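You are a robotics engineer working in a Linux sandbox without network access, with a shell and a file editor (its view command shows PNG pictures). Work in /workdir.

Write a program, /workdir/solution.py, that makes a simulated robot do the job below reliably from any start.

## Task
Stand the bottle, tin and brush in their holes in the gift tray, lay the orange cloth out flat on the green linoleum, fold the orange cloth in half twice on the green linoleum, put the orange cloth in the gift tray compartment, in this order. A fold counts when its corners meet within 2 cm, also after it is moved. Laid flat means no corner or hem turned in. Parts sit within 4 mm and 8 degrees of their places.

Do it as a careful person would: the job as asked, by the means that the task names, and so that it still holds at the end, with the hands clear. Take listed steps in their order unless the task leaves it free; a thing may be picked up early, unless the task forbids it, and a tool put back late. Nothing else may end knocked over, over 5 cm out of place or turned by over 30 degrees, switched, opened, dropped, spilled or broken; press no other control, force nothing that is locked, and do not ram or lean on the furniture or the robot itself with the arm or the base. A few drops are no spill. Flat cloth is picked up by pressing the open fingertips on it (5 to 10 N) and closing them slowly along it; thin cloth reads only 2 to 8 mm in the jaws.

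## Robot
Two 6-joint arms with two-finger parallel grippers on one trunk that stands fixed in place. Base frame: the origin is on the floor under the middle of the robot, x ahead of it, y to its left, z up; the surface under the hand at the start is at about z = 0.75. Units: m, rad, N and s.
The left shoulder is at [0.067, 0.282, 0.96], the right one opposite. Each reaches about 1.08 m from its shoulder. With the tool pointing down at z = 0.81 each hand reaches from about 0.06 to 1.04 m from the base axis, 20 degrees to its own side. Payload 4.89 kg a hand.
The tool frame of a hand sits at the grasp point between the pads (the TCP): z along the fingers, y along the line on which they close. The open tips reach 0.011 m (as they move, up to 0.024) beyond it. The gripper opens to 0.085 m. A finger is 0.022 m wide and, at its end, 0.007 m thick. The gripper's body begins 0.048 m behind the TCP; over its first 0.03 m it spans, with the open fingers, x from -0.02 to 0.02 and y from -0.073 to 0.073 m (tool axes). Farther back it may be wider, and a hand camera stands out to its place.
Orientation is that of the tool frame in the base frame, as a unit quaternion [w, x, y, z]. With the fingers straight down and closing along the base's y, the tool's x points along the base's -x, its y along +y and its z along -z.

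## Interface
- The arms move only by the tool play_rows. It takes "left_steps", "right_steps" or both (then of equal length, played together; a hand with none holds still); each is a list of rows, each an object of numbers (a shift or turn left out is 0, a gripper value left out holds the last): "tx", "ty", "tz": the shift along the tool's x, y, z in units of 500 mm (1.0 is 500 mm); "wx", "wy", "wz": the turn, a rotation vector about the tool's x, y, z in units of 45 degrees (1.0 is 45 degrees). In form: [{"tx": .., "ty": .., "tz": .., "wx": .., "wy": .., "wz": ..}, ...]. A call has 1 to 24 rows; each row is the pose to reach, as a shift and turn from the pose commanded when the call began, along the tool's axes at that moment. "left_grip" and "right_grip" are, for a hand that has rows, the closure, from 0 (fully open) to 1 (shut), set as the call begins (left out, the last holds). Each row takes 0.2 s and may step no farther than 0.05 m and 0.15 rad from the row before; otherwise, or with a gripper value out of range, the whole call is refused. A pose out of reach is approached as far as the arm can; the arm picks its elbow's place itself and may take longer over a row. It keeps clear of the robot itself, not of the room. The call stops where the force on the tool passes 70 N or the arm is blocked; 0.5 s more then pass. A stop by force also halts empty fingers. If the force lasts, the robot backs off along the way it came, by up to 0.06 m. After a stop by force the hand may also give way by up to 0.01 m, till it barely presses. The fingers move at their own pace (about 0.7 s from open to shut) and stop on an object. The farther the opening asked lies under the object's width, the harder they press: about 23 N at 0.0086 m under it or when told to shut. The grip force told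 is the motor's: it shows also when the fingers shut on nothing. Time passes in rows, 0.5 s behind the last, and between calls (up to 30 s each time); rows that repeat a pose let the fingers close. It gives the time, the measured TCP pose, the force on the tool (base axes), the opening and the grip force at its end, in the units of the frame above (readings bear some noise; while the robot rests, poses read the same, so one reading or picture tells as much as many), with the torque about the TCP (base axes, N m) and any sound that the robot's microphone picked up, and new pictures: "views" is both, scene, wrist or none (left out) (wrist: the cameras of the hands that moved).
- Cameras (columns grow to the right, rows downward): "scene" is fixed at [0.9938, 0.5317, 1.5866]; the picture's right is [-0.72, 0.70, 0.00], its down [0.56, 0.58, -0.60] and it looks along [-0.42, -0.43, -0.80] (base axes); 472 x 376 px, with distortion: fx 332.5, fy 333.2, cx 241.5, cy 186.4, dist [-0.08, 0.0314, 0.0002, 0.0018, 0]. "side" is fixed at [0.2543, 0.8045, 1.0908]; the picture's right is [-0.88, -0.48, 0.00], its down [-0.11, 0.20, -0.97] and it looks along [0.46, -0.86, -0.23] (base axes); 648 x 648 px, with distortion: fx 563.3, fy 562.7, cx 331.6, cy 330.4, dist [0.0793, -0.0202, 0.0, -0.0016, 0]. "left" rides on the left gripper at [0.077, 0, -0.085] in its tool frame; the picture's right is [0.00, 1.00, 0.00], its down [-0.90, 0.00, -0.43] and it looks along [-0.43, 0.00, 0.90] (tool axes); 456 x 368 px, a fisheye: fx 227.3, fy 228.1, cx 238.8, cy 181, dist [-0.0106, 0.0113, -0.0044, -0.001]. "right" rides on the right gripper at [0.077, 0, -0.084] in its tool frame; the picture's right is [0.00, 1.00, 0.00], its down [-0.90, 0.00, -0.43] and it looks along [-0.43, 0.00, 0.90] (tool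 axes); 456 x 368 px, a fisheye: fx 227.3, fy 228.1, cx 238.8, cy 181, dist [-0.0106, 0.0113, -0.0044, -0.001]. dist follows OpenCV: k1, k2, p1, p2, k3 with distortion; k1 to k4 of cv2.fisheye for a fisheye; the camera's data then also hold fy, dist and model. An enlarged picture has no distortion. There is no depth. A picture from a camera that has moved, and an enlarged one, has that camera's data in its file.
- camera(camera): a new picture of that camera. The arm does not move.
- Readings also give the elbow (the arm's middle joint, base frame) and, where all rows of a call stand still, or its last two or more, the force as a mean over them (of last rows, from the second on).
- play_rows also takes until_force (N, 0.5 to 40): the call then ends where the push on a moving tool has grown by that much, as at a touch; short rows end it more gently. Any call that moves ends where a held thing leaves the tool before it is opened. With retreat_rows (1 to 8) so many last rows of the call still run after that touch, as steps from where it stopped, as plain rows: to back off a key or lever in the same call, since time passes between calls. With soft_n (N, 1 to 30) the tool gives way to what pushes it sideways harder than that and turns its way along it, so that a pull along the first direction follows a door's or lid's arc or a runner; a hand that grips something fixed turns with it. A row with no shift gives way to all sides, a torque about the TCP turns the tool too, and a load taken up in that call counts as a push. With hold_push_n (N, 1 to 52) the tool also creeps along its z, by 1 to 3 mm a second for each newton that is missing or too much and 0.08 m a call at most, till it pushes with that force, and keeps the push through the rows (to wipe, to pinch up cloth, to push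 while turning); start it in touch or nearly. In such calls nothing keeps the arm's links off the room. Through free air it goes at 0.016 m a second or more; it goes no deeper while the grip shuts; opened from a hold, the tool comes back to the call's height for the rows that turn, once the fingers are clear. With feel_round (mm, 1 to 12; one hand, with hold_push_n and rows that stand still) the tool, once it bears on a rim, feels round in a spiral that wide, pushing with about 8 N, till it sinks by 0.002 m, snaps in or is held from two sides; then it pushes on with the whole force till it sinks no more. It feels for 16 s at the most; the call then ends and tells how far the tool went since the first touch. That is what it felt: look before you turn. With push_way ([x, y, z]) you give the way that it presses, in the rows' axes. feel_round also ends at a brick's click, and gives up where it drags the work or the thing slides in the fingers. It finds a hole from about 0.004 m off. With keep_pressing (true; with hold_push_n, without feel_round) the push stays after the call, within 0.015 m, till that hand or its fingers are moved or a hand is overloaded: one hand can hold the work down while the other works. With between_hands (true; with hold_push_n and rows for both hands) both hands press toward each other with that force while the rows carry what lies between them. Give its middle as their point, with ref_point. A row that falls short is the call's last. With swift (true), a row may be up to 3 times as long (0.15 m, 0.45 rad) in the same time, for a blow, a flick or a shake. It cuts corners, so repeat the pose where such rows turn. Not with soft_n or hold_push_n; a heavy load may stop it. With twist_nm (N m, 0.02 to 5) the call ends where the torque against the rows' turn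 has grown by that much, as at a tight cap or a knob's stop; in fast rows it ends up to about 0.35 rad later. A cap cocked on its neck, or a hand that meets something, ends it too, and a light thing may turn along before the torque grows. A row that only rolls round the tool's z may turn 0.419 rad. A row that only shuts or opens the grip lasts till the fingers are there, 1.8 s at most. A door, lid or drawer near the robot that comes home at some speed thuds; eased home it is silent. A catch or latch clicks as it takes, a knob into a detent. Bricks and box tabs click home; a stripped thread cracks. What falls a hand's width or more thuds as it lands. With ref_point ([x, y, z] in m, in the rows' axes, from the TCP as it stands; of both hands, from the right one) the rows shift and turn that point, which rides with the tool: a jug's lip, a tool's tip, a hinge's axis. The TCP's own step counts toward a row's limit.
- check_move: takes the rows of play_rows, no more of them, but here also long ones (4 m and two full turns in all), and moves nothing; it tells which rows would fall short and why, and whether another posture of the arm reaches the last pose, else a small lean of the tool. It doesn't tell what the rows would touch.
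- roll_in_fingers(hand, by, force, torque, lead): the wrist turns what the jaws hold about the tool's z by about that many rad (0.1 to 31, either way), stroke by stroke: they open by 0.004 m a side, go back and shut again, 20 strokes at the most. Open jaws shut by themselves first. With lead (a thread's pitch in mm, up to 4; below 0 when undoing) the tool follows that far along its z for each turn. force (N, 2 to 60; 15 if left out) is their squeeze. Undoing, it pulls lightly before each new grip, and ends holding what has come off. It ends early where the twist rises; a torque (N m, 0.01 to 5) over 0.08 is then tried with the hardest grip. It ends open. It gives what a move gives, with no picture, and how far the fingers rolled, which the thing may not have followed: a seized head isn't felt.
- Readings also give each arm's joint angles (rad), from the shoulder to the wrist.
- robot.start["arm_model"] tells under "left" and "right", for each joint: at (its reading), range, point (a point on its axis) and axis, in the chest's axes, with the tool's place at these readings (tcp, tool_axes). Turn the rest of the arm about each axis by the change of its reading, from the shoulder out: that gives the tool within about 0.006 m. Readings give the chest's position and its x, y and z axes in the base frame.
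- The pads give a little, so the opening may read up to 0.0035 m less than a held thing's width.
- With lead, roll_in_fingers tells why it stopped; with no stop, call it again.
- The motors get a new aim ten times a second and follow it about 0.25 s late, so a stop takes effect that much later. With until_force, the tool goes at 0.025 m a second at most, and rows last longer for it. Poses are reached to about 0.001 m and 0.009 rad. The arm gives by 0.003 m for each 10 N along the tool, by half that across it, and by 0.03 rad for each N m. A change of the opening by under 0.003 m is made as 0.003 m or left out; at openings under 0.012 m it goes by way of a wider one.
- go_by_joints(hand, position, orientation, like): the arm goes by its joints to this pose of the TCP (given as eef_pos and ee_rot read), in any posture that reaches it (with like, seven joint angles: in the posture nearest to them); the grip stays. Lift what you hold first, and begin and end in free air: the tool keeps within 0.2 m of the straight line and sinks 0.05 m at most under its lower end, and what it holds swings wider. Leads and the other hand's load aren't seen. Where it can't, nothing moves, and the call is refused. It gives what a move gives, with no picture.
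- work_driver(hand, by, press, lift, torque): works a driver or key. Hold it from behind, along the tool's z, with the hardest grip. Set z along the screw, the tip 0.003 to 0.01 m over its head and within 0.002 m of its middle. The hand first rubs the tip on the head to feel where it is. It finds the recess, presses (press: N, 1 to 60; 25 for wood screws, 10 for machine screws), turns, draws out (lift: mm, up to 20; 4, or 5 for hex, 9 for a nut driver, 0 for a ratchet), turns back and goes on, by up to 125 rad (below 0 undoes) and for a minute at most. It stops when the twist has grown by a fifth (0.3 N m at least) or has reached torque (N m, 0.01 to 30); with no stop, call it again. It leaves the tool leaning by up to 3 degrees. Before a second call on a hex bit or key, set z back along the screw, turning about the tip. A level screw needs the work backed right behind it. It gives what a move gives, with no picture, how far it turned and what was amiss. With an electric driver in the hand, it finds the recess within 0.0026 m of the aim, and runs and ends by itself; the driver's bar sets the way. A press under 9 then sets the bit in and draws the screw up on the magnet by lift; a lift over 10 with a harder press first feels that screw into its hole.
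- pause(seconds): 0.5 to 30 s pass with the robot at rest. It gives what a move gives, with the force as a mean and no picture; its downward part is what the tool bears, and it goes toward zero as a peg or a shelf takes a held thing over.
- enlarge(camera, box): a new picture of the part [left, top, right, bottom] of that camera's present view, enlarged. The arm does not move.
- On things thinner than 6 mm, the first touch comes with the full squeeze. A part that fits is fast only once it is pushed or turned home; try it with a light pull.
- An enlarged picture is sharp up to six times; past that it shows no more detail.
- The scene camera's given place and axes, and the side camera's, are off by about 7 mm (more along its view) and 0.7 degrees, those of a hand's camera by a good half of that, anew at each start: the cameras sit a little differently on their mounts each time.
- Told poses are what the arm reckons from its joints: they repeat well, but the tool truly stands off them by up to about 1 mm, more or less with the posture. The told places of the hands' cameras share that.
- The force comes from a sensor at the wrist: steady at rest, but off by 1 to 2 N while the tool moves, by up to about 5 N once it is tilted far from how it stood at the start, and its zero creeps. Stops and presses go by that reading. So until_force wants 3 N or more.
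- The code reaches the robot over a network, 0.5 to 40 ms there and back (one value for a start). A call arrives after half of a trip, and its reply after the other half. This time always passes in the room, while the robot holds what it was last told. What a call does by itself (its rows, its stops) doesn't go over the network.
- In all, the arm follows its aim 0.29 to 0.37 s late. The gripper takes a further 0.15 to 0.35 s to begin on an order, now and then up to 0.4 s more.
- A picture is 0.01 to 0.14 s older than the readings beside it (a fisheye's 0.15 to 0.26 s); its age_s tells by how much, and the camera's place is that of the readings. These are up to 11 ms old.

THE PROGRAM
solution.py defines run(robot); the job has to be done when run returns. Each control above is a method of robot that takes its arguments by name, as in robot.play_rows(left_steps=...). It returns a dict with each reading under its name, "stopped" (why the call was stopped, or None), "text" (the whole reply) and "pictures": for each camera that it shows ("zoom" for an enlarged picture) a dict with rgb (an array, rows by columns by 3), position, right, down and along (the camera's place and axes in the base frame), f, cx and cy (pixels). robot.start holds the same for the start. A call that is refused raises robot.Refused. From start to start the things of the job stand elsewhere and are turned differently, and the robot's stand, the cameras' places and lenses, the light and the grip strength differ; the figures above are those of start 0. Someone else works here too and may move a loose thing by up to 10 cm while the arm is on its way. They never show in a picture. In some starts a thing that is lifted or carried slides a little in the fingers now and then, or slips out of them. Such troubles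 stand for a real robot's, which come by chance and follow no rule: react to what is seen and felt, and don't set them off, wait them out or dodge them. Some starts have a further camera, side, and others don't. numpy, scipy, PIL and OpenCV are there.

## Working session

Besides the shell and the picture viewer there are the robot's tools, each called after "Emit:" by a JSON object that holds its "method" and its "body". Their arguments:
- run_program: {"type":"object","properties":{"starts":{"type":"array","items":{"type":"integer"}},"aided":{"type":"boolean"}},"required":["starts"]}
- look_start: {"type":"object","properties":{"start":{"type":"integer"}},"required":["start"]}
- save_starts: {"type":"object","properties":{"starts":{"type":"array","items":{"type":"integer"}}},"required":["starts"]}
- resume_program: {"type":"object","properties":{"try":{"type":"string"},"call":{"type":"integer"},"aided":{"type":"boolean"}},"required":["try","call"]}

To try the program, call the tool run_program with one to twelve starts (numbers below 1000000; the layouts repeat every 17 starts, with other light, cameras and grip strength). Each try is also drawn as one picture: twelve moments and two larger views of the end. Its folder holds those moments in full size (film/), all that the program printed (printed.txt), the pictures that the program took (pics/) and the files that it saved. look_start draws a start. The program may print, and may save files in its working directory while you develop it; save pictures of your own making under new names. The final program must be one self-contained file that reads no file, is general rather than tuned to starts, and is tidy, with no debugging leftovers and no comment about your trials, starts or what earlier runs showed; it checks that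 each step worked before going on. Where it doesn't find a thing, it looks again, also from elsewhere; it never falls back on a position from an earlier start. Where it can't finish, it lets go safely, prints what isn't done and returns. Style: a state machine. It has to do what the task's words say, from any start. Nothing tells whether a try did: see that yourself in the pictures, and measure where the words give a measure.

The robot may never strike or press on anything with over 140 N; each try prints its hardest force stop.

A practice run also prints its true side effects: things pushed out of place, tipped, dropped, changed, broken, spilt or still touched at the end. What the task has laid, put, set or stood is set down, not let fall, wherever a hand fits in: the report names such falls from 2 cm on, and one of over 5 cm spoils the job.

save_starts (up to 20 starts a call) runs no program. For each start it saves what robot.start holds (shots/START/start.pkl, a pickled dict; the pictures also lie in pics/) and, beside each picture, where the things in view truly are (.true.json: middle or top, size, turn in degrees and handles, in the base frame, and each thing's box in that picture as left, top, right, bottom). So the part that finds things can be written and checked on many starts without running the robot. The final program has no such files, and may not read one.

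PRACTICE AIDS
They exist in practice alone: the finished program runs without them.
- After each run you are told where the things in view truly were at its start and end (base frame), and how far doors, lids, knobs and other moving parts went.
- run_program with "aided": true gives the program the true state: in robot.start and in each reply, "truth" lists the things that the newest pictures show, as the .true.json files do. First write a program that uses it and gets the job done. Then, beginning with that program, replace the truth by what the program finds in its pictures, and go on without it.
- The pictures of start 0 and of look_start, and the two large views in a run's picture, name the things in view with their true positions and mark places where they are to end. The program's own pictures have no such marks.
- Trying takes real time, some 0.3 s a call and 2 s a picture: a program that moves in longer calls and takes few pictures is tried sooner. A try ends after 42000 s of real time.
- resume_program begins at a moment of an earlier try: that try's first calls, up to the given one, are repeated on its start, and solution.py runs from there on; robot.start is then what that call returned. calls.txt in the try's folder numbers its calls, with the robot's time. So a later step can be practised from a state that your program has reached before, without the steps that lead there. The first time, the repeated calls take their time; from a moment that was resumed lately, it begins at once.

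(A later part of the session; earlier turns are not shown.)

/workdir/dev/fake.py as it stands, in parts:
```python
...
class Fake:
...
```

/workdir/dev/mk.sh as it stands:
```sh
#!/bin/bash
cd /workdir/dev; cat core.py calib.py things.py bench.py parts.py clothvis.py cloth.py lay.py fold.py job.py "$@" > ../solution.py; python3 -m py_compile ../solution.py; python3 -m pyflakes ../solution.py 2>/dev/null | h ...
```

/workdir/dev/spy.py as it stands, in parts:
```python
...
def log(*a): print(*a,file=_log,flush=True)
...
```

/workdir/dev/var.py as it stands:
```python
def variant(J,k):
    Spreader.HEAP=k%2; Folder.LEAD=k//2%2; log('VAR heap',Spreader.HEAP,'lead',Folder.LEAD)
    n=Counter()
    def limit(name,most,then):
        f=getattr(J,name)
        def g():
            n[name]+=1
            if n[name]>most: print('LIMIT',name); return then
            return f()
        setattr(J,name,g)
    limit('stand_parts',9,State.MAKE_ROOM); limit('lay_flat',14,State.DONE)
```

Emit:
{"method": "run_program", "body": {"starts": [51,52,53,54,55,56,57,58,59,60,61,62], "aided": true}}

```text
start 51: the program crashed; ended at 0 s after 0 calls; force stops 0; side effects: none; picture: runs/025_start51/film.png
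truly, at the start (base frame, m): oak gift tray middle [0.809, -0.081, 0.765], turned -56.0 degrees; oil bottle middle [0.768, -0.329, 0.794], turned 12.0 degrees; beeswax tin middle [0.582, -0.21, 0.765], turned -164.0 degrees; wax brush middle [0.636, -0.4, 0.77], turned -16.0 degrees; orange cloth middle [0.762, 0.362, 0.767], its own corners [[0.705, 0.289, 0.751], [0.757, 0.349, 0.751], [0.776, 0.478, 0.751], [0.785, 0.302, 0.76]], 21% lying open; green linoleum top [0.74, 0.12, 0.75], turned -90.0 degrees; gift tray compartment top [0.836, -0.062, 0.755], turned -56.0 degrees; walnut finial middle [0.72, -0.48, 0.993], turned -90.0 degrees; chair spindle middle [0.72, -0.51, 0.904], turned -90.0 degrees; crest rail middle [0.72, -0.54, 0.968], turned -90.0 degrees
truly, at the end (base frame, m): oak gift tray middle [0.809, -0.081, 0.765], turned -56.0 degrees; oil bottle middle [0.768, -0.329, 0.794], turned 12.0 degrees; beeswax tin middle [0.582, -0.21, 0.765], turned -164.0 degrees; wax brush middle [0.636, -0.4, 0.77], turned -16.0 degrees; orange cloth middle [0.762, 0.362, 0.767], its own corners [[0.705, 0.289, 0.751], [0.757, 0.349, 0.751], [0.776, 0.478, 0.751], [0.785, 0.302, 0.76]], 21% lying open; green linoleum top [0.74, 0.12, 0.75], turned -90.0 degrees; gift tray compartment top [0.836, -0.062, 0.755], turned -56.0 degrees; walnut finial middle [0.72, -0.48, 0.993], turned -90.0 degrees; chair spindle middle [0.72, -0.51, 0.904], turned -90.0 degrees; crest rail middle [0.72, -0.54, 0.968], turned -90.0 degrees
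Traceback (most recent call last):
  File "solution.py", line 1879, in run
    variant(J,k)
    ~~~~~~~^^^^^
  File "solution.py", line 1884, in variant
    Spreader.HEAP=k%2; Folder.LEAD=k//2%2; log('VAR heap',Spreader.HEAP,'lead',Folder.LEAD)
                                           ~~~^^^^^^^^^^^^^^^^^^^^^^^^^^^^^^^^^^^^^^^^^^^^^
  File "solution.py", line 1814, in log
    def log(*a): print(*a,file=_log,flush=True)
                 ~~~~~^^^^^^^^^^^^^^^^^^^^^^^^^
TypeError: print() got an unexpected keyword argument 'file'

start 52: the program crashed; ended at 0 s after 0 calls; force stops 0; side effects: none; picture: runs/025_start52/film.png
truly, at the start (base frame, m): oak gift tray middle [0.767, -0.159, 0.765], turned -3.0 degrees; oil bottle middle [0.589, -0.364, 0.794], turned -98.0 degrees; beeswax tin middle [0.754, -0.367, 0.765], turned 166.0 degrees; wax brush middle [0.61, -0.243, 0.77], turned -64.0 degrees; orange cloth middle [0.75, 0.291, 0.766], its own corners [[0.67, 0.237, 0.751], [0.732, 0.286, 0.751], [0.799, 0.399, 0.751], [0.763, 0.216, 0.776]], 22% lying open; green linoleum top [0.74, 0.02, 0.75], turned -90.0 degrees; gift tray compartment top [0.769, -0.126, 0.755], turned -3.0 degrees; walnut finial middle [0.72, -0.58, 0.993], turned -90.0 degrees; chair spindle middle [0.72, -0.61, 0.904], turned -90.0 degrees; crest rail middle [0.72, -0.64, 0.968], turned -90.0 degrees; chair spindle middle [0.72, -0.64, 0.904], turned -90.0 degrees; chair spindle middle [0.72, -0.67, 0.904], turned -90.0 degrees; doll chair middle [0.67, -0.64, 0.871], turned -90.0 degrees; walnut finial middle [0.72, -0.7, 0.993], turned -90.0 degrees; scrap tray middle [0.91, -0.47, 0.765], turned -90.0 degrees
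truly, at the end (base frame, m): oak gift tray middle [0.767, -0.159, 0.765], turned -3.0 degrees; oil bottle middle [0.589, -0.364, 0.794], turned -98.0 degrees; beeswax tin middle [0.754, -0.367, 0.765], turned 166.0 degrees; wax brush middle [0.61, -0.243, 0.77], turned -64.0 degrees; orange cloth middle [0.75, 0.291, 0.766], its own corners [[0.67, 0.237, 0.751], [0.732, 0.286, 0.751], [0.799, 0.399, 0.751], [0.763, 0.216, 0.776]], 22% lying open; green linoleum top [0.74, 0.02, 0.75], turned -90.0 degrees; gift tray compartment top [0.769, -0.126, 0.755], turned -3.0 degrees; walnut finial middle [0.72, -0.58, 0.993], turned -90.0 degrees; chair spindle middle [0.72, -0.61, 0.904], turned -90.0 degrees; crest rail middle [0.72, -0.64, 0.968], turned -90.0 degrees; chair spindle middle [0.72, -0.64, 0.904], turned -90.0 degrees; chair spindle middle [0.72, -0.67, 0.904], turned -90.0 degrees; doll chair middle [0.67, -0.64, 0.871], turned -90.0 degrees; walnut finial middle [0.72, -0.7, 0.993], turned -90.0 degrees; scrap tray middle [0.91, -0.47, 0.765], turned -90.0 degrees
Traceback (most recent call last):
  File "solution.py", line 1879, in run
    variant(J,k)
    ~~~~~~~^^^^^
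  File "solution.py", line 1884, in variant
    Spreader.HEAP=k%2; Folder.LEAD=k//2%2; log('VAR heap',Spreader.HEAP,'lead',Folder.LEAD)
                                           ~~~^^^^^^^^^^^^^^^^^^^^^^^^^^^^^^^^^^^^^^^^^^^^^
  File "solution.py", line 1814, in log
    def log(*a): print(*a,file=_log,flush=True)
                 ~~~~~^^^^^^^^^^^^^^^^^^^^^^^^^
TypeError: print() got an unexpected keyword argument 'file'

start 53: the program crashed; ended at 0 s after 0 calls; force stops 0; side effects: none; picture: runs/025_start53/film.png
truly, at the start (base frame, m): oak gift tray middle [0.832, -0.234, 0.765], turned -84.0 degrees; oil bottle middle [0.76, -0.416, 0.794], turned -124.0 degrees; beeswax tin middle [0.637, -0.14, 0.765], turned -164.0 degrees; wax brush middle [0.633, -0.312, 0.77], turned 40.0 degrees; orange cloth middle [0.782, 0.41, 0.768], its own corners [[0.669, 0.375, 0.77], [0.775, 0.418, 0.751], [0.792, 0.506, 0.751], [0.742, 0.344, 0.776]], 25% lying open; green linoleum top [0.79, 0.07, 0.75], turned -90.0 degrees; gift tray compartment top [0.865, -0.23, 0.755], turned -84.0 degrees; walnut finial middle [0.77, -0.65, 0.993], turned -90.0 degrees; crest rail middle [0.77, -0.59, 0.968], turned -90.0 degrees; doll chair middle [0.72, -0.59, 0.871], turned -90.0 degrees; walnut finial middle [0.77, -0.53, 0.993], turned -90.0 degrees; chair spindle middle [0.77, -0.62, 0.904], turned -90.0 degrees; chair spindle middle [0.77, -0.59, 0.904], turned -90.0 degrees; chair spindle middle [0.77, -0.56, 0.904], turned -90.0 degrees
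truly, at the end (base frame, m): oak gift tray middle [0.832, -0.234, 0.765], turned -84.0 degrees; oil bottle middle [0.76, -0.416, 0.794], turned -124.0 degrees; beeswax tin middle [0.637, -0.14, 0.765], turned -164.0 degrees; wax brush middle [0.633, -0.312, 0.77], turned 40.0 degrees; orange cloth middle [0.782, 0.41, 0.768], its own corners [[0.669, 0.375, 0.77], [0.775, 0.418, 0.751], [0.792, 0.506, 0.751], [0.742, 0.344, 0.776]], 25% lying open; green linoleum top [0.79, 0.07, 0.75], turned -90.0 degrees; gift tray compartment top [0.865, -0.23, 0.755], turned -84.0 degrees; walnut finial middle [0.77, -0.65, 0.993], turned -90.0 degrees; crest rail middle [0.77, -0.59, 0.968], turned -90.0 degrees; doll chair middle [0.72, -0.59, 0.871], turned -90.0 degrees; walnut finial middle [0.77, -0.53, 0.993], turned -90.0 degrees; chair spindle middle [0.77, -0.62, 0.904], turned -90.0 degrees; chair spindle middle [0.77, -0.59, 0.904], turned -90.0 degrees; chair spindle middle [0.77, -0.56, 0.904], turned -90.0 degrees
Traceback (most recent call last):
  File "solution.py", line 1879, in run
    variant(J,k)
    ~~~~~~~^^^^^
  File "solution.py", line 1884, in variant
    Spreader.HEAP=k%2; Folder.LEAD=k//2%2; log('VAR heap',Spreader.HEAP,'lead',Folder.LEAD)
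                                           ~~~^^^^^^^^^^^^^^^^^^^^^^^^^^^^^^^^^^^^^^^^^^^^^
  File "solution.py", line 1814, in log
    def log(*a): print(*a,file=_log,flush=True)
                 ~~~~~^^^^^^^^^^^^^^^^^^^^^^^^^
TypeError: print() got an unexpected keyword argument 'file'

start 54: the program crashed; ended at 0 s after 0 calls; force stops 0; side effects: none; picture: runs/025_start54/film.png
truly, at the start (base frame, m): oak gift tray middle [0.831, -0.155, 0.765], turned 76.0 degrees; oil bottle middle [0.584, -0.274, 0.794], turned -34.0 degrees; beeswax tin middle [0.6, -0.101, 0.765], turned -102.0 degrees; wax brush middle [0.573, -0.195, 0.77], turned 106.0 degrees; orange cloth middle [0.765, 0.367, 0.769], its own corners [[0.683, 0.302, 0.751], [0.753, 0.35, 0.751], [0.79, 0.477, 0.751], [0.797, 0.303, 0.751]], 22% lying open; green linoleum top [0.74, 0.12, 0.75], turned -90.0 degrees; gift tray compartment top [0.799, -0.147, 0.755], turned 76.0 degrees; walnut finial middle [0.72, -0.48, 0.993], turned -90.0 degrees; chair spindle middle [0.72, -0.51, 0.904], turned -90.0 degrees; crest rail middle [0.72, -0.54, 0.968], turned -90.0 degrees; chair spindle middle [0.72, -0.54, 0.904], turned -90.0 degrees; doll chair middle [0.67, -0.54, 0.871], turned -90.0 degrees; chair spindle middle [0.72, -0.57, 0.904], turned -90.0 degrees; walnut finial middle [0.72, -0.6, 0.993], turned -90.0 degrees; scrap tray middle [0.91, -0.37, 0.765], turned -90.0 degrees
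truly, at the end (base frame, m): oak gift tray middle [0.831, -0.155, 0.765], turned 76.0 degrees; oil bottle middle [0.584, -0.274, 0.794], turned -34.0 degrees; beeswax tin middle [0.6, -0.101, 0.765], turned -102.0 degrees; wax brush middle [0.573, -0.195, 0.77], turned 106.0 degrees; orange cloth middle [0.765, 0.367, 0.769], its own corners [[0.683, 0.302, 0.751], [0.753, 0.35, 0.751], [0.79, 0.477, 0.751], [0.797, 0.303, 0.751]], 22% lying open; green linoleum top [0.74, 0.12, 0.75], turned -90.0 degrees; gift tray compartment top [0.799, -0.147, 0.755], turned 76.0 degrees; walnut finial middle [0.72, -0.48, 0.993], turned -90.0 degrees; chair spindle middle [0.72, -0.51, 0.904], turned -90.0 degrees; crest rail middle [0.72, -0.54, 0.968], turned -90.0 degrees; chair spindle middle [0.72, -0.54, 0.904], turned -90.0 degrees; doll chair middle [0.67, -0.54, 0.871], turned -90.0 degrees; chair spindle middle [0.72, -0.57, 0.904], turned -90.0 degrees; walnut finial middle [0.72, -0.6, 0.993], turned -90.0 degrees; scrap tray middle [0.91, -0.37, 0.765], turned -90.0 degrees
Traceback (most recent call last):
  File "solution.py", line 1879, in run
    variant(J,k)
    ~~~~~~~^^^^^
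  File "solution.py", line 1884, in variant
    Spreader.HEAP=k%2; Folder.LEAD=k//2%2; log('VAR heap',Spreader.HEAP,'lead',Folder.LEAD)
                                           ~~~^^^^^^^^^^^^^^^^^^^^^^^^^^^^^^^^^^^^^^^^^^^^^
  File "solution.py", line 1814, in log
    def log(*a): print(*a,file=_log,flush=True)
                 ~~~~~^^^^^^^^^^^^^^^^^^^^^^^^^
TypeError: print() got an unexpected keyword argument 'file'

start 55: the program crashed; ended at 0 s after 0 calls; force stops 0; side effects: none; picture: runs/025_start55/film.png
truly, at the start (base frame, m): oak gift tray middle [0.875, -0.195, 0.765], turned -82.0 degrees; oil bottle middle [0.646, -0.472, 0.794], turned 147.0 degrees; beeswax tin middle [0.652, -0.235, 0.765], turned -131.0 degrees; wax brush middle [0.773, -0.46, 0.77], turned -114.0 degrees; orange cloth middle [0.759, 0.273, 0.769], its own corners [[0.672, 0.238, 0.751], [0.761, 0.247, 0.751], [0.842, 0.361, 0.751], [0.748, 0.206, 0.78]], 21% lying open; green linoleum top [0.74, 0.02, 0.75], turned -90.0 degrees; gift tray compartment top [0.907, -0.191, 0.755], turned -82.0 degrees; walnut finial middle [0.72, -0.58, 0.993], turned -90.0 degrees; chair spindle middle [0.72, -0.61, 0.904], turned -90.0 degrees; crest rail middle [0.72, -0.64, 0.968], turned -90.0 degrees; chair spindle middle [0.72, -0.64, 0.904], turned -90.0 degrees; doll chair middle [0.67, -0.64, 0.871], turned -90.0 degrees; chair spindle middle [0.72, -0.67, 0.904], turned -90.0 degrees; walnut finial middle [0.72, -0.7, 0.993], turned -90.0 degrees; scrap tray middle [0.91, -0.47, 0.765], turned -90.0 degrees
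truly, at the end (base frame, m): oak gift tray middle [0.875, -0.195, 0.765], turned -82.0 degrees; oil bottle middle [0.646, -0.472, 0.794], turned 147.0 degrees; beeswax tin middle [0.652, -0.235, 0.765], turned -131.0 degrees; wax brush middle [0.773, -0.46, 0.77], turned -114.0 degrees; orange cloth middle [0.759, 0.273, 0.769], its own corners [[0.672, 0.238, 0.751], [0.761, 0.247, 0.751], [0.842, 0.361, 0.751], [0.748, 0.206, 0.78]], 21% lying open; green linoleum top [0.74, 0.02, 0.75], turned -90.0 degrees; gift tray compartment top [0.907, -0.191, 0.755], turned -82.0 degrees; walnut finial middle [0.72, -0.58, 0.993], turned -90.0 degrees; chair spindle middle [0.72, -0.61, 0.904], turned -90.0 degrees; crest rail middle [0.72, -0.64, 0.968], turned -90.0 degrees; chair spindle middle [0.72, -0.64, 0.904], turned -90.0 degrees; doll chair middle [0.67, -0.64, 0.871], turned -90.0 degrees; chair spindle middle [0.72, -0.67, 0.904], turned -90.0 degrees; walnut finial middle [0.72, -0.7, 0.993], turned -90.0 degrees; scrap tray middle [0.91, -0.47, 0.765], turned -90.0 degrees
Traceback (most recent call last):
  File "solution.py", line 1879, in run
    variant(J,k)
    ~~~~~~~^^^^^
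  File "solution.py", line 1884, in variant
    Spreader.HEAP=k%2; Folder.LEAD=k//2%2; log('VAR heap',Spreader.HEAP,'lead',Folder.LEAD)
                                           ~~~^^^^^^^^^^^^^^^^^^^^^^^^^^^^^^^^^^^^^^^^^^^^^
  File "solution.py", line 1814, in log
    def log(*a): print(*a,file=_log,flush=True)
                 ~~~~~^^^^^^^^^^^^^^^^^^^^^^^^^
TypeError: print() got an unexpected keyword argument 'file'

start 56: the program crashed; ended at 0 s after 0 calls; force stops 0; side effects: none; picture: runs/025_start56/film.png
truly, at the start (base frame, m): oak gift tray middle [0.792, -0.07, 0.765], turned 11.0 degrees; oil bottle middle [0.594, -0.118, 0.794], turned 136.0 degrees; beeswax tin middle [0.584, -0.269, 0.765], turned 3.0 degrees; wax brush middle [0.712, -0.302, 0.77], turned -20.0 degrees; orange cloth middle [0.79, 0.388, 0.766], its own corners [[0.717, 0.331, 0.751], [0.774, 0.371, 0.751], [0.842, 0.497, 0.751], [0.842, 0.312, 0.751]], 28% lying open; green linoleum top [0.74, 0.12, 0.75], turned -90.0 degrees; gift tray compartment top [0.786, -0.038, 0.755], turned 11.0 degrees; walnut finial middle [0.72, -0.48, 0.993], turned -90.0 degrees; chair spindle middle [0.72, -0.51, 0.904], turned -90.0 degrees; crest rail middle [0.72, -0.54, 0.968], turned -90.0 degrees; chair spindle middle [0.72, -0.54, 0.904], turned -90.0 degrees; doll chair middle [0.67, -0.54, 0.871], turned -90.0 degrees; chair spindle middle [0.72, -0.57, 0.904], turned -90.0 degrees; walnut finial middle [0.72, -0.6, 0.993], turned -90.0 degrees
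truly, at the end (base frame, m): oak gift tray middle [0.792, -0.07, 0.765], turned 11.0 degrees; oil bottle middle [0.594, -0.118, 0.794], turned 136.0 degrees; beeswax tin middle [0.584, -0.269, 0.765], turned 3.0 degrees; wax brush middle [0.712, -0.302, 0.77], turned -20.0 degrees; orange cloth middle [0.79, 0.388, 0.766], its own corners [[0.717, 0.331, 0.751], [0.774, 0.371, 0.751], [0.842, 0.497, 0.751], [0.842, 0.312, 0.751]], 28% lying open; green linoleum top [0.74, 0.12, 0.75], turned -90.0 degrees; gift tray compartment top [0.786, -0.038, 0.755], turned 11.0 degrees; walnut finial middle [0.72, -0.48, 0.993], turned -90.0 degrees; chair spindle middle [0.72, -0.51, 0.904], turned -90.0 degrees; crest rail middle [0.72, -0.54, 0.968], turned -90.0 degrees; chair spindle middle [0.72, -0.54, 0.904], turned -90.0 degrees; doll chair middle [0.67, -0.54, 0.871], turned -90.0 degrees; chair spindle middle [0.72, -0.57, 0.904], turned -90.0 degrees; walnut finial middle [0.72, -0.6, 0.993], turned -90.0 degrees
Traceback (most recent call last):
  File "solution.py", line 1879, in run
    variant(J,k)
    ~~~~~~~^^^^^
  File "solution.py", line 1884, in variant
    Spreader.HEAP=k%2; Folder.LEAD=k//2%2; log('VAR heap',Spreader.HEAP,'lead',Folder.LEAD)
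                                           ~~~^^^^^^^^^^^^^^^^^^^^^^^^^^^^^^^^^^^^^^^^^^^^^
  File "solution.py", line 1814, in log
    def log(*a): print(*a,file=_log,flush=True)
                 ~~~~~^^^^^^^^^^^^^^^^^^^^^^^^^
TypeError: print() got an unexpected keyword argument 'file'

start 57: the program crashed; ended at 0 s after 0 calls; force stops 0; side effects: none; picture: runs/025_start57/film.png
truly, at the start (base frame, m): oak gift tray middle [0.881, -0.116, 0.765], turned -87.0 degrees; oil bottle middle [0.622, -0.321, 0.794], turned -168.0 degrees; beeswax tin middle [0.667, -0.159, 0.765], turned 9.0 degrees; wax brush middle [0.598, -0.24, 0.77], turned 80.0 degrees; orange cloth middle [0.73, 0.358, 0.766], its own corners [[0.649, 0.317, 0.751], [0.72, 0.345, 0.751], [0.816, 0.448, 0.751], [0.727, 0.291, 0.765]], 22% lying open; green linoleum top [0.74, 0.12, 0.75], turned -90.0 degrees; gift tray compartment top [0.914, -0.114, 0.755], turned -87.0 degrees; walnut finial middle [0.72, -0.48, 0.993], turned -90.0 degrees; chair spindle middle [0.72, -0.51, 0.904], turned -90.0 degrees; crest rail middle [0.72, -0.54, 0.968], turned -90.0 degrees; chair spindle middle [0.72, -0.54, 0.904], turned -90.0 degrees; doll chair middle [0.67, -0.54, 0.871], turned -90.0 degrees; walnut finial middle [0.72, -0.6, 0.993], turned -90.0 degrees
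truly, at the end (base frame, m): oak gift tray middle [0.881, -0.116, 0.765], turned -87.0 degrees; oil bottle middle [0.622, -0.321, 0.794], turned -168.0 degrees; beeswax tin middle [0.667, -0.159, 0.765], turned 9.0 degrees; wax brush middle [0.598, -0.24, 0.77], turned 80.0 degrees; orange cloth middle [0.73, 0.358, 0.766], its own corners [[0.649, 0.317, 0.751], [0.72, 0.345, 0.751], [0.816, 0.448, 0.751], [0.727, 0.291, 0.765]], 22% lying open; green linoleum top [0.74, 0.12, 0.75], turned -90.0 degrees; gift tray compartment top [0.914, -0.114, 0.755], turned -87.0 degrees; walnut finial middle [0.72, -0.48, 0.993], turned -90.0 degrees; chair spindle middle [0.72, -0.51, 0.904], turned -90.0 degrees; crest rail middle [0.72, -0.54, 0.968], turned -90.0 degrees; chair spindle middle [0.72, -0.54, 0.904], turned -90.0 degrees; doll chair middle [0.67, -0.54, 0.871], turned -90.0 degrees; walnut finial middle [0.72, -0.6, 0.993], turned -90.0 degrees
Traceback (most recent call last):
  File "solution.py", line 1879, in run
    variant(J,k)
    ~~~~~~~^^^^^
  File "solution.py", line 1884, in variant
    Spreader.HEAP=k%2; Folder.LEAD=k//2%2; log('VAR heap',Spreader.HEAP,'lead',Folder.LEAD)
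                                           ~~~^^^^^^^^^^^^^^^^^^^^^^^^^^^^^^^^^^^^^^^^^^^^^
  File "solution.py", line 1814, in log
    def log(*a): print(*a,file=_log,flush=True)
                 ~~~~~^^^^^^^^^^^^^^^^^^^^^^^^^
TypeError: print() got an unexpected keyword argument 'file'

start 58: the program crashed; ended at 0 s after 0 calls; force stops 0; side effects: none; picture: runs/025_start58/film.png
truly, at the start (base frame, m): oak gift tray middle [0.848, -0.09, 0.765], turned -27.0 degrees; oil bottle middle [0.595, -0.316, 0.794], turned -176.0 degrees; beeswax tin middle [0.641, -0.081, 0.765], turned -88.0 degrees; wax brush middle [0.591, -0.161, 0.77], turned 24.0 degrees; orange cloth middle [0.714, 0.407, 0.765], its own corners [[0.634, 0.353, 0.751], [0.7, 0.383, 0.751], [0.766, 0.515, 0.751], [0.757, 0.328, 0.751]], 29% lying open; green linoleum top [0.74, 0.12, 0.75], turned -90.0 degrees; gift tray compartment top [0.863, -0.061, 0.755], turned -27.0 degrees; walnut finial middle [0.72, -0.48, 0.993], turned -90.0 degrees; chair spindle middle [0.72, -0.51, 0.904], turned -90.0 degrees; crest rail middle [0.72, -0.54, 0.968], turned -90.0 degrees; chair spindle middle [0.72, -0.54, 0.904], turned -90.0 degrees; doll chair middle [0.67, -0.54, 0.871], turned -90.0 degrees; chair spindle middle [0.72, -0.57, 0.904], turned -90.0 degrees; walnut finial middle [0.72, -0.6, 0.993], turned -90.0 degrees; scrap tray middle [0.91, -0.37, 0.765], turned -90.0 degrees
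truly, at the end (base frame, m): oak gift tray middle [0.848, -0.09, 0.765], turned -27.0 degrees; oil bottle middle [0.595, -0.316, 0.794], turned -176.0 degrees; beeswax tin middle [0.641, -0.081, 0.765], turned -88.0 degrees; wax brush middle [0.591, -0.161, 0.77], turned 24.0 degrees; orange cloth middle [0.714, 0.407, 0.765], its own corners [[0.634, 0.353, 0.751], [0.7, 0.383, 0.751], [0.766, 0.515, 0.751], [0.757, 0.328, 0.751]], 29% lying open; green linoleum top [0.74, 0.12, 0.75], turned -90.0 degrees; gift tray compartment top [0.863, -0.061, 0.755], turned -27.0 degrees; walnut finial middle [0.72, -0.48, 0.993], turned -90.0 degrees; chair spindle middle [0.72, -0.51, 0.904], turned -90.0 degrees; crest rail middle [0.72, -0.54, 0.968], turned -90.0 degrees; chair spindle middle [0.72, -0.54, 0.904], turned -90.0 degrees; doll chair middle [0.67, -0.54, 0.871], turned -90.0 degrees; chair spindle middle [0.72, -0.57, 0.904], turned -90.0 degrees; walnut finial middle [0.72, -0.6, 0.993], turned -90.0 degrees; scrap tray middle [0.91, -0.37, 0.765], turned -90.0 degrees
Traceback (most recent call last):
  File "solution.py", line 1879, in run
    variant(J,k)
    ~~~~~~~^^^^^
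  File "solution.py", line 1884, in variant
    Spreader.HEAP=k%2; Folder.LEAD=k//2%2; log('VAR heap',Spreader.HEAP,'lead',Folder.LEAD)
                                           ~~~^^^^^^^^^^^^^^^^^^^^^^^^^^^^^^^^^^^^^^^^^^^^^
  File "solution.py", line 1814, in log
    def log(*a): print(*a,file=_log,flush=True)
                 ~~~~~^^^^^^^^^^^^^^^^^^^^^^^^^
TypeError: print() got an unexpected keyword argument 'file'

start 59: the program crashed; ended at 0 s after 0 calls; force stops 0; side effects: none; picture: runs/025_start59/film.png
truly, at the start (base frame, m): oak gift tray middle [0.888, -0.154, 0.765], turned -15.0 degrees; oil bottle middle [0.643, -0.45, 0.794], turned -145.0 degrees; beeswax tin middle [0.671, -0.2, 0.765], turned -76.0 degrees; wax brush middle [0.644, -0.341, 0.77], turned -110.0 degrees; orange cloth middle [0.776, 0.315, 0.77], its own corners [[0.716, 0.225, 0.751], [0.781, 0.307, 0.751], [0.761, 0.418, 0.751], [0.783, 0.26, 0.79]], 19% lying open; green linoleum top [0.74, 0.02, 0.75], turned -90.0 degrees; gift tray compartment top [0.897, -0.122, 0.755], turned -15.0 degrees; walnut finial middle [0.72, -0.58, 0.993], turned -90.0 degrees; chair spindle middle [0.72, -0.61, 0.904], turned -90.0 degrees; crest rail middle [0.72, -0.64, 0.968], turned -90.0 degrees; chair spindle middle [0.72, -0.64, 0.904], turned -90.0 degrees; doll chair middle [0.67, -0.64, 0.871], turned -90.0 degrees; chair spindle middle [0.72, -0.67, 0.904], turned -90.0 degrees; walnut finial middle [0.72, -0.7, 0.993], turned -90.0 degrees; scrap tray middle [0.91, -0.47, 0.765], turned -90.0 degrees
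truly, at the end (base frame, m): oak gift tray middle [0.888, -0.154, 0.765], turned -15.0 degrees; oil bottle middle [0.643, -0.45, 0.794], turned -145.0 degrees; beeswax tin middle [0.671, -0.2, 0.765], turned -76.0 degrees; wax brush middle [0.644, -0.341, 0.77], turned -110.0 degrees; orange cloth middle [0.776, 0.315, 0.77], its own corners [[0.716, 0.225, 0.751], [0.781, 0.307, 0.751], [0.761, 0.418, 0.751], [0.783, 0.26, 0.79]], 19% lying open; green linoleum top [0.74, 0.02, 0.75], turned -90.0 degrees; gift tray compartment top [0.897, -0.122, 0.755], turned -15.0 degrees; walnut finial middle [0.72, -0.58, 0.993], turned -90.0 degrees; chair spindle middle [0.72, -0.61, 0.904], turned -90.0 degrees; crest rail middle [0.72, -0.64, 0.968], turned -90.0 degrees; chair spindle middle [0.72, -0.64, 0.904], turned -90.0 degrees; doll chair middle [0.67, -0.64, 0.871], turned -90.0 degrees; chair spindle middle [0.72, -0.67, 0.904], turned -90.0 degrees; walnut finial middle [0.72, -0.7, 0.993], turned -90.0 degrees; scrap tray middle [0.91, -0.47, 0.765], turned -90.0 degrees
Traceback (most recent call last):
  File "solution.py", line 1879, in run
    variant(J,k)
    ~~~~~~~^^^^^
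  File "solution.py", line 1884, in variant
    Spreader.HEAP=k%2; Folder.LEAD=k//2%2; log('VAR heap',Spreader.HEAP,'lead',Folder.LEAD)
                                           ~~~^^^^^^^^^^^^^^^^^^^^^^^^^^^^^^^^^^^^^^^^^^^^^
  File "solution.py", line 1814, in log
    def log(*a): print(*a,file=_log,flush=True)
                 ~~~~~^^^^^^^^^^^^^^^^^^^^^^^^^
TypeError: print() got an unexpected keyword argument 'file'

start 60: the program crashed; ended at 0 s after 0 calls; force stops 0; side effects: none; picture: runs/025_start60/film.png
truly, at the start (base frame, m): oak gift tray middle [0.875, -0.2, 0.765], turned -110.0 degrees; oil bottle middle [0.61, -0.365, 0.794], turned -140.0 degrees; beeswax tin middle [0.619, -0.485, 0.765], turned 117.0 degrees; wax brush middle [0.662, -0.21, 0.77], turned 81.0 degrees; orange cloth middle [0.804, 0.293, 0.766], its own corners [[0.739, 0.235, 0.751], [0.8, 0.278, 0.751], [0.852, 0.399, 0.751], [0.827, 0.224, 0.751]], 27% lying open; green linoleum top [0.74, 0.02, 0.75], turned -90.0 degrees; gift tray compartment top [0.906, -0.211, 0.755], turned -110.0 degrees; walnut finial middle [0.72, -0.58, 0.993], turned -90.0 degrees; chair spindle middle [0.72, -0.61, 0.904], turned -90.0 degrees; crest rail middle [0.72, -0.64, 0.968], turned -90.0 degrees; chair spindle middle [0.72, -0.64, 0.904], turned -90.0 degrees; doll chair middle [0.67, -0.64, 0.871], turned -90.0 degrees; chair spindle middle [0.72, -0.67, 0.904], turned -90.0 degrees
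truly, at the end (base frame, m): oak gift tray middle [0.875, -0.2, 0.765], turned -110.0 degrees; oil bottle middle [0.61, -0.365, 0.794], turned -140.0 degrees; beeswax tin middle [0.619, -0.485, 0.765], turned 117.0 degrees; wax brush middle [0.662, -0.21, 0.77], turned 81.0 degrees; orange cloth middle [0.804, 0.293, 0.766], its own corners [[0.739, 0.235, 0.751], [0.8, 0.278, 0.751], [0.852, 0.399, 0.751], [0.827, 0.224, 0.751]], 27% lying open; green linoleum top [0.74, 0.02, 0.75], turned -90.0 degrees; gift tray compartment top [0.906, -0.211, 0.755], turned -110.0 degrees; walnut finial middle [0.72, -0.58, 0.993], turned -90.0 degrees; chair spindle middle [0.72, -0.61, 0.904], turned -90.0 degrees; crest rail middle [0.72, -0.64, 0.968], turned -90.0 degrees; chair spindle middle [0.72, -0.64, 0.904], turned -90.0 degrees; doll chair middle [0.67, -0.64, 0.871], turned -90.0 degrees; chair spindle middle [0.72, -0.67, 0.904], turned -90.0 degrees
Traceback (most recent call last):
  File "solution.py", line 1879, in run
    variant(J,k)
    ~~~~~~~^^^^^
  File "solution.py", line 1884, in variant
    Spreader.HEAP=k%2; Folder.LEAD=k//2%2; log('VAR heap',Spreader.HEAP,'lead',Folder.LEAD)
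                                           ~~~^^^^^^^^^^^^^^^^^^^^^^^^^^^^^^^^^^^^^^^^^^^^^
  File "solution.py", line 1814, in log
    def log(*a): print(*a,file=_log,flush=True)
                 ~~~~~^^^^^^^^^^^^^^^^^^^^^^^^^
TypeError: print() got an unexpected keyword argument 'file'

start 61: the program crashed; ended at 0 s after 0 calls; force stops 0; side effects: none; picture: runs/025_start61/film.png
truly, at the start (base frame, m): oak gift tray middle [0.928, -0.272, 0.765], turned 85.0 degrees; oil bottle middle [0.668, -0.3, 0.794], turned 21.0 degrees; beeswax tin middle [0.588, -0.235, 0.765], turned 117.0 degrees; wax brush middle [0.592, -0.416, 0.77], turned -65.0 degrees; orange cloth middle [0.718, 0.369, 0.764], its own corners [[0.65, 0.311, 0.751], [0.703, 0.354, 0.751], [0.764, 0.477, 0.751], [0.757, 0.299, 0.751]], 28% lying open; green linoleum top [0.74, 0.02, 0.75], turned -90.0 degrees; gift tray compartment top [0.895, -0.269, 0.755], turned 85.0 degrees; walnut finial middle [0.72, -0.58, 0.993], turned -90.0 degrees; crest rail middle [0.72, -0.64, 0.968], turned -90.0 degrees; chair spindle middle [0.72, -0.61, 0.904], turned -90.0 degrees; chair spindle middle [0.72, -0.64, 0.904], turned -90.0 degrees; doll chair middle [0.67, -0.64, 0.871], turned -90.0 degrees; walnut finial middle [0.72, -0.7, 0.993], turned -90.0 degrees; chair spindle middle [0.72, -0.67, 0.904], turned -90.0 degrees
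truly, at the end (base frame, m): oak gift tray middle [0.928, -0.272, 0.765], turned 85.0 degrees; oil bottle middle [0.668, -0.3, 0.794], turned 21.0 degrees; beeswax tin middle [0.588, -0.235, 0.765], turned 117.0 degrees; wax brush middle [0.592, -0.416, 0.77], turned -65.0 degrees; orange cloth middle [0.718, 0.369, 0.764], its own corners [[0.65, 0.311, 0.751], [0.703, 0.354, 0.751], [0.764, 0.477, 0.751], [0.757, 0.299, 0.751]], 28% lying open; green linoleum top [0.74, 0.02, 0.75], turned -90.0 degrees; gift tray compartment top [0.895, -0.269, 0.755], turned 85.0 degrees; walnut finial middle [0.72, -0.58, 0.993], turned -90.0 degrees; crest rail middle [0.72, -0.64, 0.968], turned -90.0 degrees; chair spindle middle [0.72, -0.61, 0.904], turned -90.0 degrees; chair spindle middle [0.72, -0.64, 0.904], turned -90.0 degrees; doll chair middle [0.67, -0.64, 0.871], turned -90.0 degrees; walnut finial middle [0.72, -0.7, 0.993], turned -90.0 degrees; chair spindle middle [0.72, -0.67, 0.904], turned -90.0 degrees
Traceback (most recent call last):
  File "solution.py", line 1879, in run
    variant(J,k)
    ~~~~~~~^^^^^
  File "solution.py", line 1884, in variant
    Spreader.HEAP=k%2; Folder.LEAD=k//2%2; log('VAR heap',Spreader.HEAP,'lead',Folder.LEAD)
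                                           ~~~^^^^^^^^^^^^^^^^^^^^^^^^^^^^^^^^^^^^^^^^^^^^^
  File "solution.py", line 1814, in log
    def log(*a): print(*a,file=_log,flush=True)
                 ~~~~~^^^^^^^^^^^^^^^^^^^^^^^^^
TypeError: print() got an unexpected keyword argument 'file'

start 62: the program crashed; ended at 0 s after 0 calls; force stops 0; side effects: none; picture: runs/025_start62/film.png
truly, at the start (base frame, m): oak gift tray middle [0.821, -0.21, 0.765], turned 11.0 degrees; oil bottle middle [0.614, -0.441, 0.794], turned -101.0 degrees; beeswax tin middle [0.581, -0.224, 0.765], turned -125.0 degrees; wax brush middle [0.648, -0.333, 0.77], turned 178.0 degrees; orange cloth middle [0.68, 0.31, 0.766], its own corners [[0.617, 0.234, 0.751], [0.677, 0.29, 0.751], [0.69, 0.426, 0.751], [0.699, 0.245, 0.752]], 21% lying open; green linoleum top [0.74, 0.02, 0.75], turned -90.0 degrees; gift tray compartment top [0.814, -0.177, 0.755], turned 11.0 degrees; walnut finial middle [0.72, -0.58, 0.993], turned -90.0 degrees; chair spindle middle [0.72, -0.61, 0.904], turned -90.0 degrees; crest rail middle [0.72, -0.64, 0.968], turned -90.0 degrees; chair spindle middle [0.72, -0.64, 0.904], turned -90.0 degrees; doll chair middle [0.67, -0.64, 0.871], turned -90.0 degrees; scrap tray middle [0.91, -0.47, 0.765], turned -90.0 degrees; chair spindle middle [0.72, -0.67, 0.904], turned -90.0 degrees; walnut finial middle [0.72, -0.7, 0.993], turned -90.0 degrees
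truly, at the end (base frame, m): oak gift tray middle [0.821, -0.21, 0.765], turned 11.0 degrees; oil bottle middle [0.614, -0.441, 0.794], turned -101.0 degrees; beeswax tin middle [0.581, -0.224, 0.765], turned -125.0 degrees; wax brush middle [0.648, -0.333, 0.77], turned 178.0 degrees; orange cloth middle [0.68, 0.31, 0.766], its own corners [[0.617, 0.234, 0.751], [0.677, 0.29, 0.751], [0.69, 0.426, 0.751], [0.699, 0.245, 0.752]], 21% lying open; green linoleum top [0.74, 0.02, 0.75], turned -90.0 degrees; gift tray compartment top [0.814, -0.177, 0.755], turned 11.0 degrees; walnut finial middle [0.72, -0.58, 0.993], turned -90.0 degrees; chair spindle middle [0.72, -0.61, 0.904], turned -90.0 degrees; crest rail middle [0.72, -0.64, 0.968], turned -90.0 degrees; chair spindle middle [0.72, -0.64, 0.904], turned -90.0 degrees; doll chair middle [0.67, -0.64, 0.871], turned -90.0 degrees; scrap tray middle [0.91, -0.47, 0.765], turned -90.0 degrees; chair spindle middle [0.72, -0.67, 0.904], turned -90.0 degrees; walnut finial middle [0.72, -0.7, 0.993], turned -90.0 degrees
Traceback (most recent call last):
  File "solution.py", line 1879, in run
    variant(J,k)
    ~~~~~~~^^^^^
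  File "solution.py", line 1884, in variant
    Spreader.HEAP=k%2; Folder.LEAD=k//2%2; log('VAR heap',Spreader.HEAP,'lead',Folder.LEAD)
                                           ~~~^^^^^^^^^^^^^^^^^^^^^^^^^^^^^^^^^^^^^^^^^^^^^
  File "solution.py", line 1814, in log
    def log(*a): print(*a,file=_log,flush=True)
                 ~~~~~^^^^^^^^^^^^^^^^^^^^^^^^^
TypeError: print() got an unexpected keyword argument 'file'
```

```bash
cd /workdir/dev; export PYTHONPATH=$PYTHONPATH:/workdir/dev:/workdir
sed -i "s/^def log(\*a): .*/def log(*a): _log.write(' '.join(map(str,a))+'\\\\n'); _log.flush()/" spy.py; grep -n "def log" spy.py
cat > dry.py <<'E'
"""runs the built solution on the fake robot, with a survey put in by hand"""
import runpy,os,sys,numpy as np,pickle,glob
from fake import Fake
os.makedirs('/tmp/dry',exist_ok=True); os.chdir('/tmp/dry')
G=runpy.run_path('/workdir/solution.py'); G['run'](Fake(7))
os.system('grep -v "^    c" log.txt | cut -c1-200 | tail -25')
E
./mk.sh spy.py var.py; python3 dry.py
```

```text
7:def log(*a): _log.write(' '.join(map(str,a))+'\n'); _log.flush()
   fit tray #84 0.61 (-4,-2) -0deg
   fit tray #85 0.03 (43,-63) 1deg
   loc tray #86 0.50 (-6,-6) -1deg
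   fit tray #86 0.25 (-5,-2) -0deg
   fit tray #86 0.53 (-4,-2) -0deg
> make_room #86 c163 t82
   fit tray #87 0.53 (-4,-2) -0deg
> slide (58,-69) #87 c164 t82
   fit tray #88 0.54 (-4,-2) -0deg
   fit tray #89 0.62 (-4,-2) -0deg
   fit tray #90 0.03 (41,-62) 2deg
   loc tray #91 0.50 (-6,-6) -1deg
   fit tray #91 0.23 (-5,-1) -0deg
   fit tray #91 0.50 (-4,-2) -0deg
> make_room #91 c177 t94
   fit tray #92 0.53 (-4,-2) -0deg
> slide (58,-69) #92 c178 t94
   fit tray #93 0.53 (-4,-2) -0deg
   fit tray #94 0.64 (-4,-2) -0deg
   fit tray #95 0.01 (45,-61) 4deg
   loc tray #96 0.50 (-6,-5) -1deg
   fit tray #96 0.24 (-5,-1) -0deg
   fit tray #96 0.50 (-4,-2) -0deg
! Not done: clearing the linoleum, laying the cloth out flat, the first fold, the second fold, putting the cloth in the compartment, putting the tray back and checking it. #96
END 106.80000000000003 lo0.29 top50 z(1,1,1,1) pair(148,148) all(209,209)
s not show clearly. !the bottle does not show clearly. !the bottle does not show clearly. !the bottle does not show clearly. !the bottle does not show clearly. !the bottle does not show clearly. !the bottle does not show clearly. !LIMIT stand_parts !ompartment, putting the tray back and checking it. lo0.29 top50 z(1,1,1,1) pair(148,148) all(209,209)
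```

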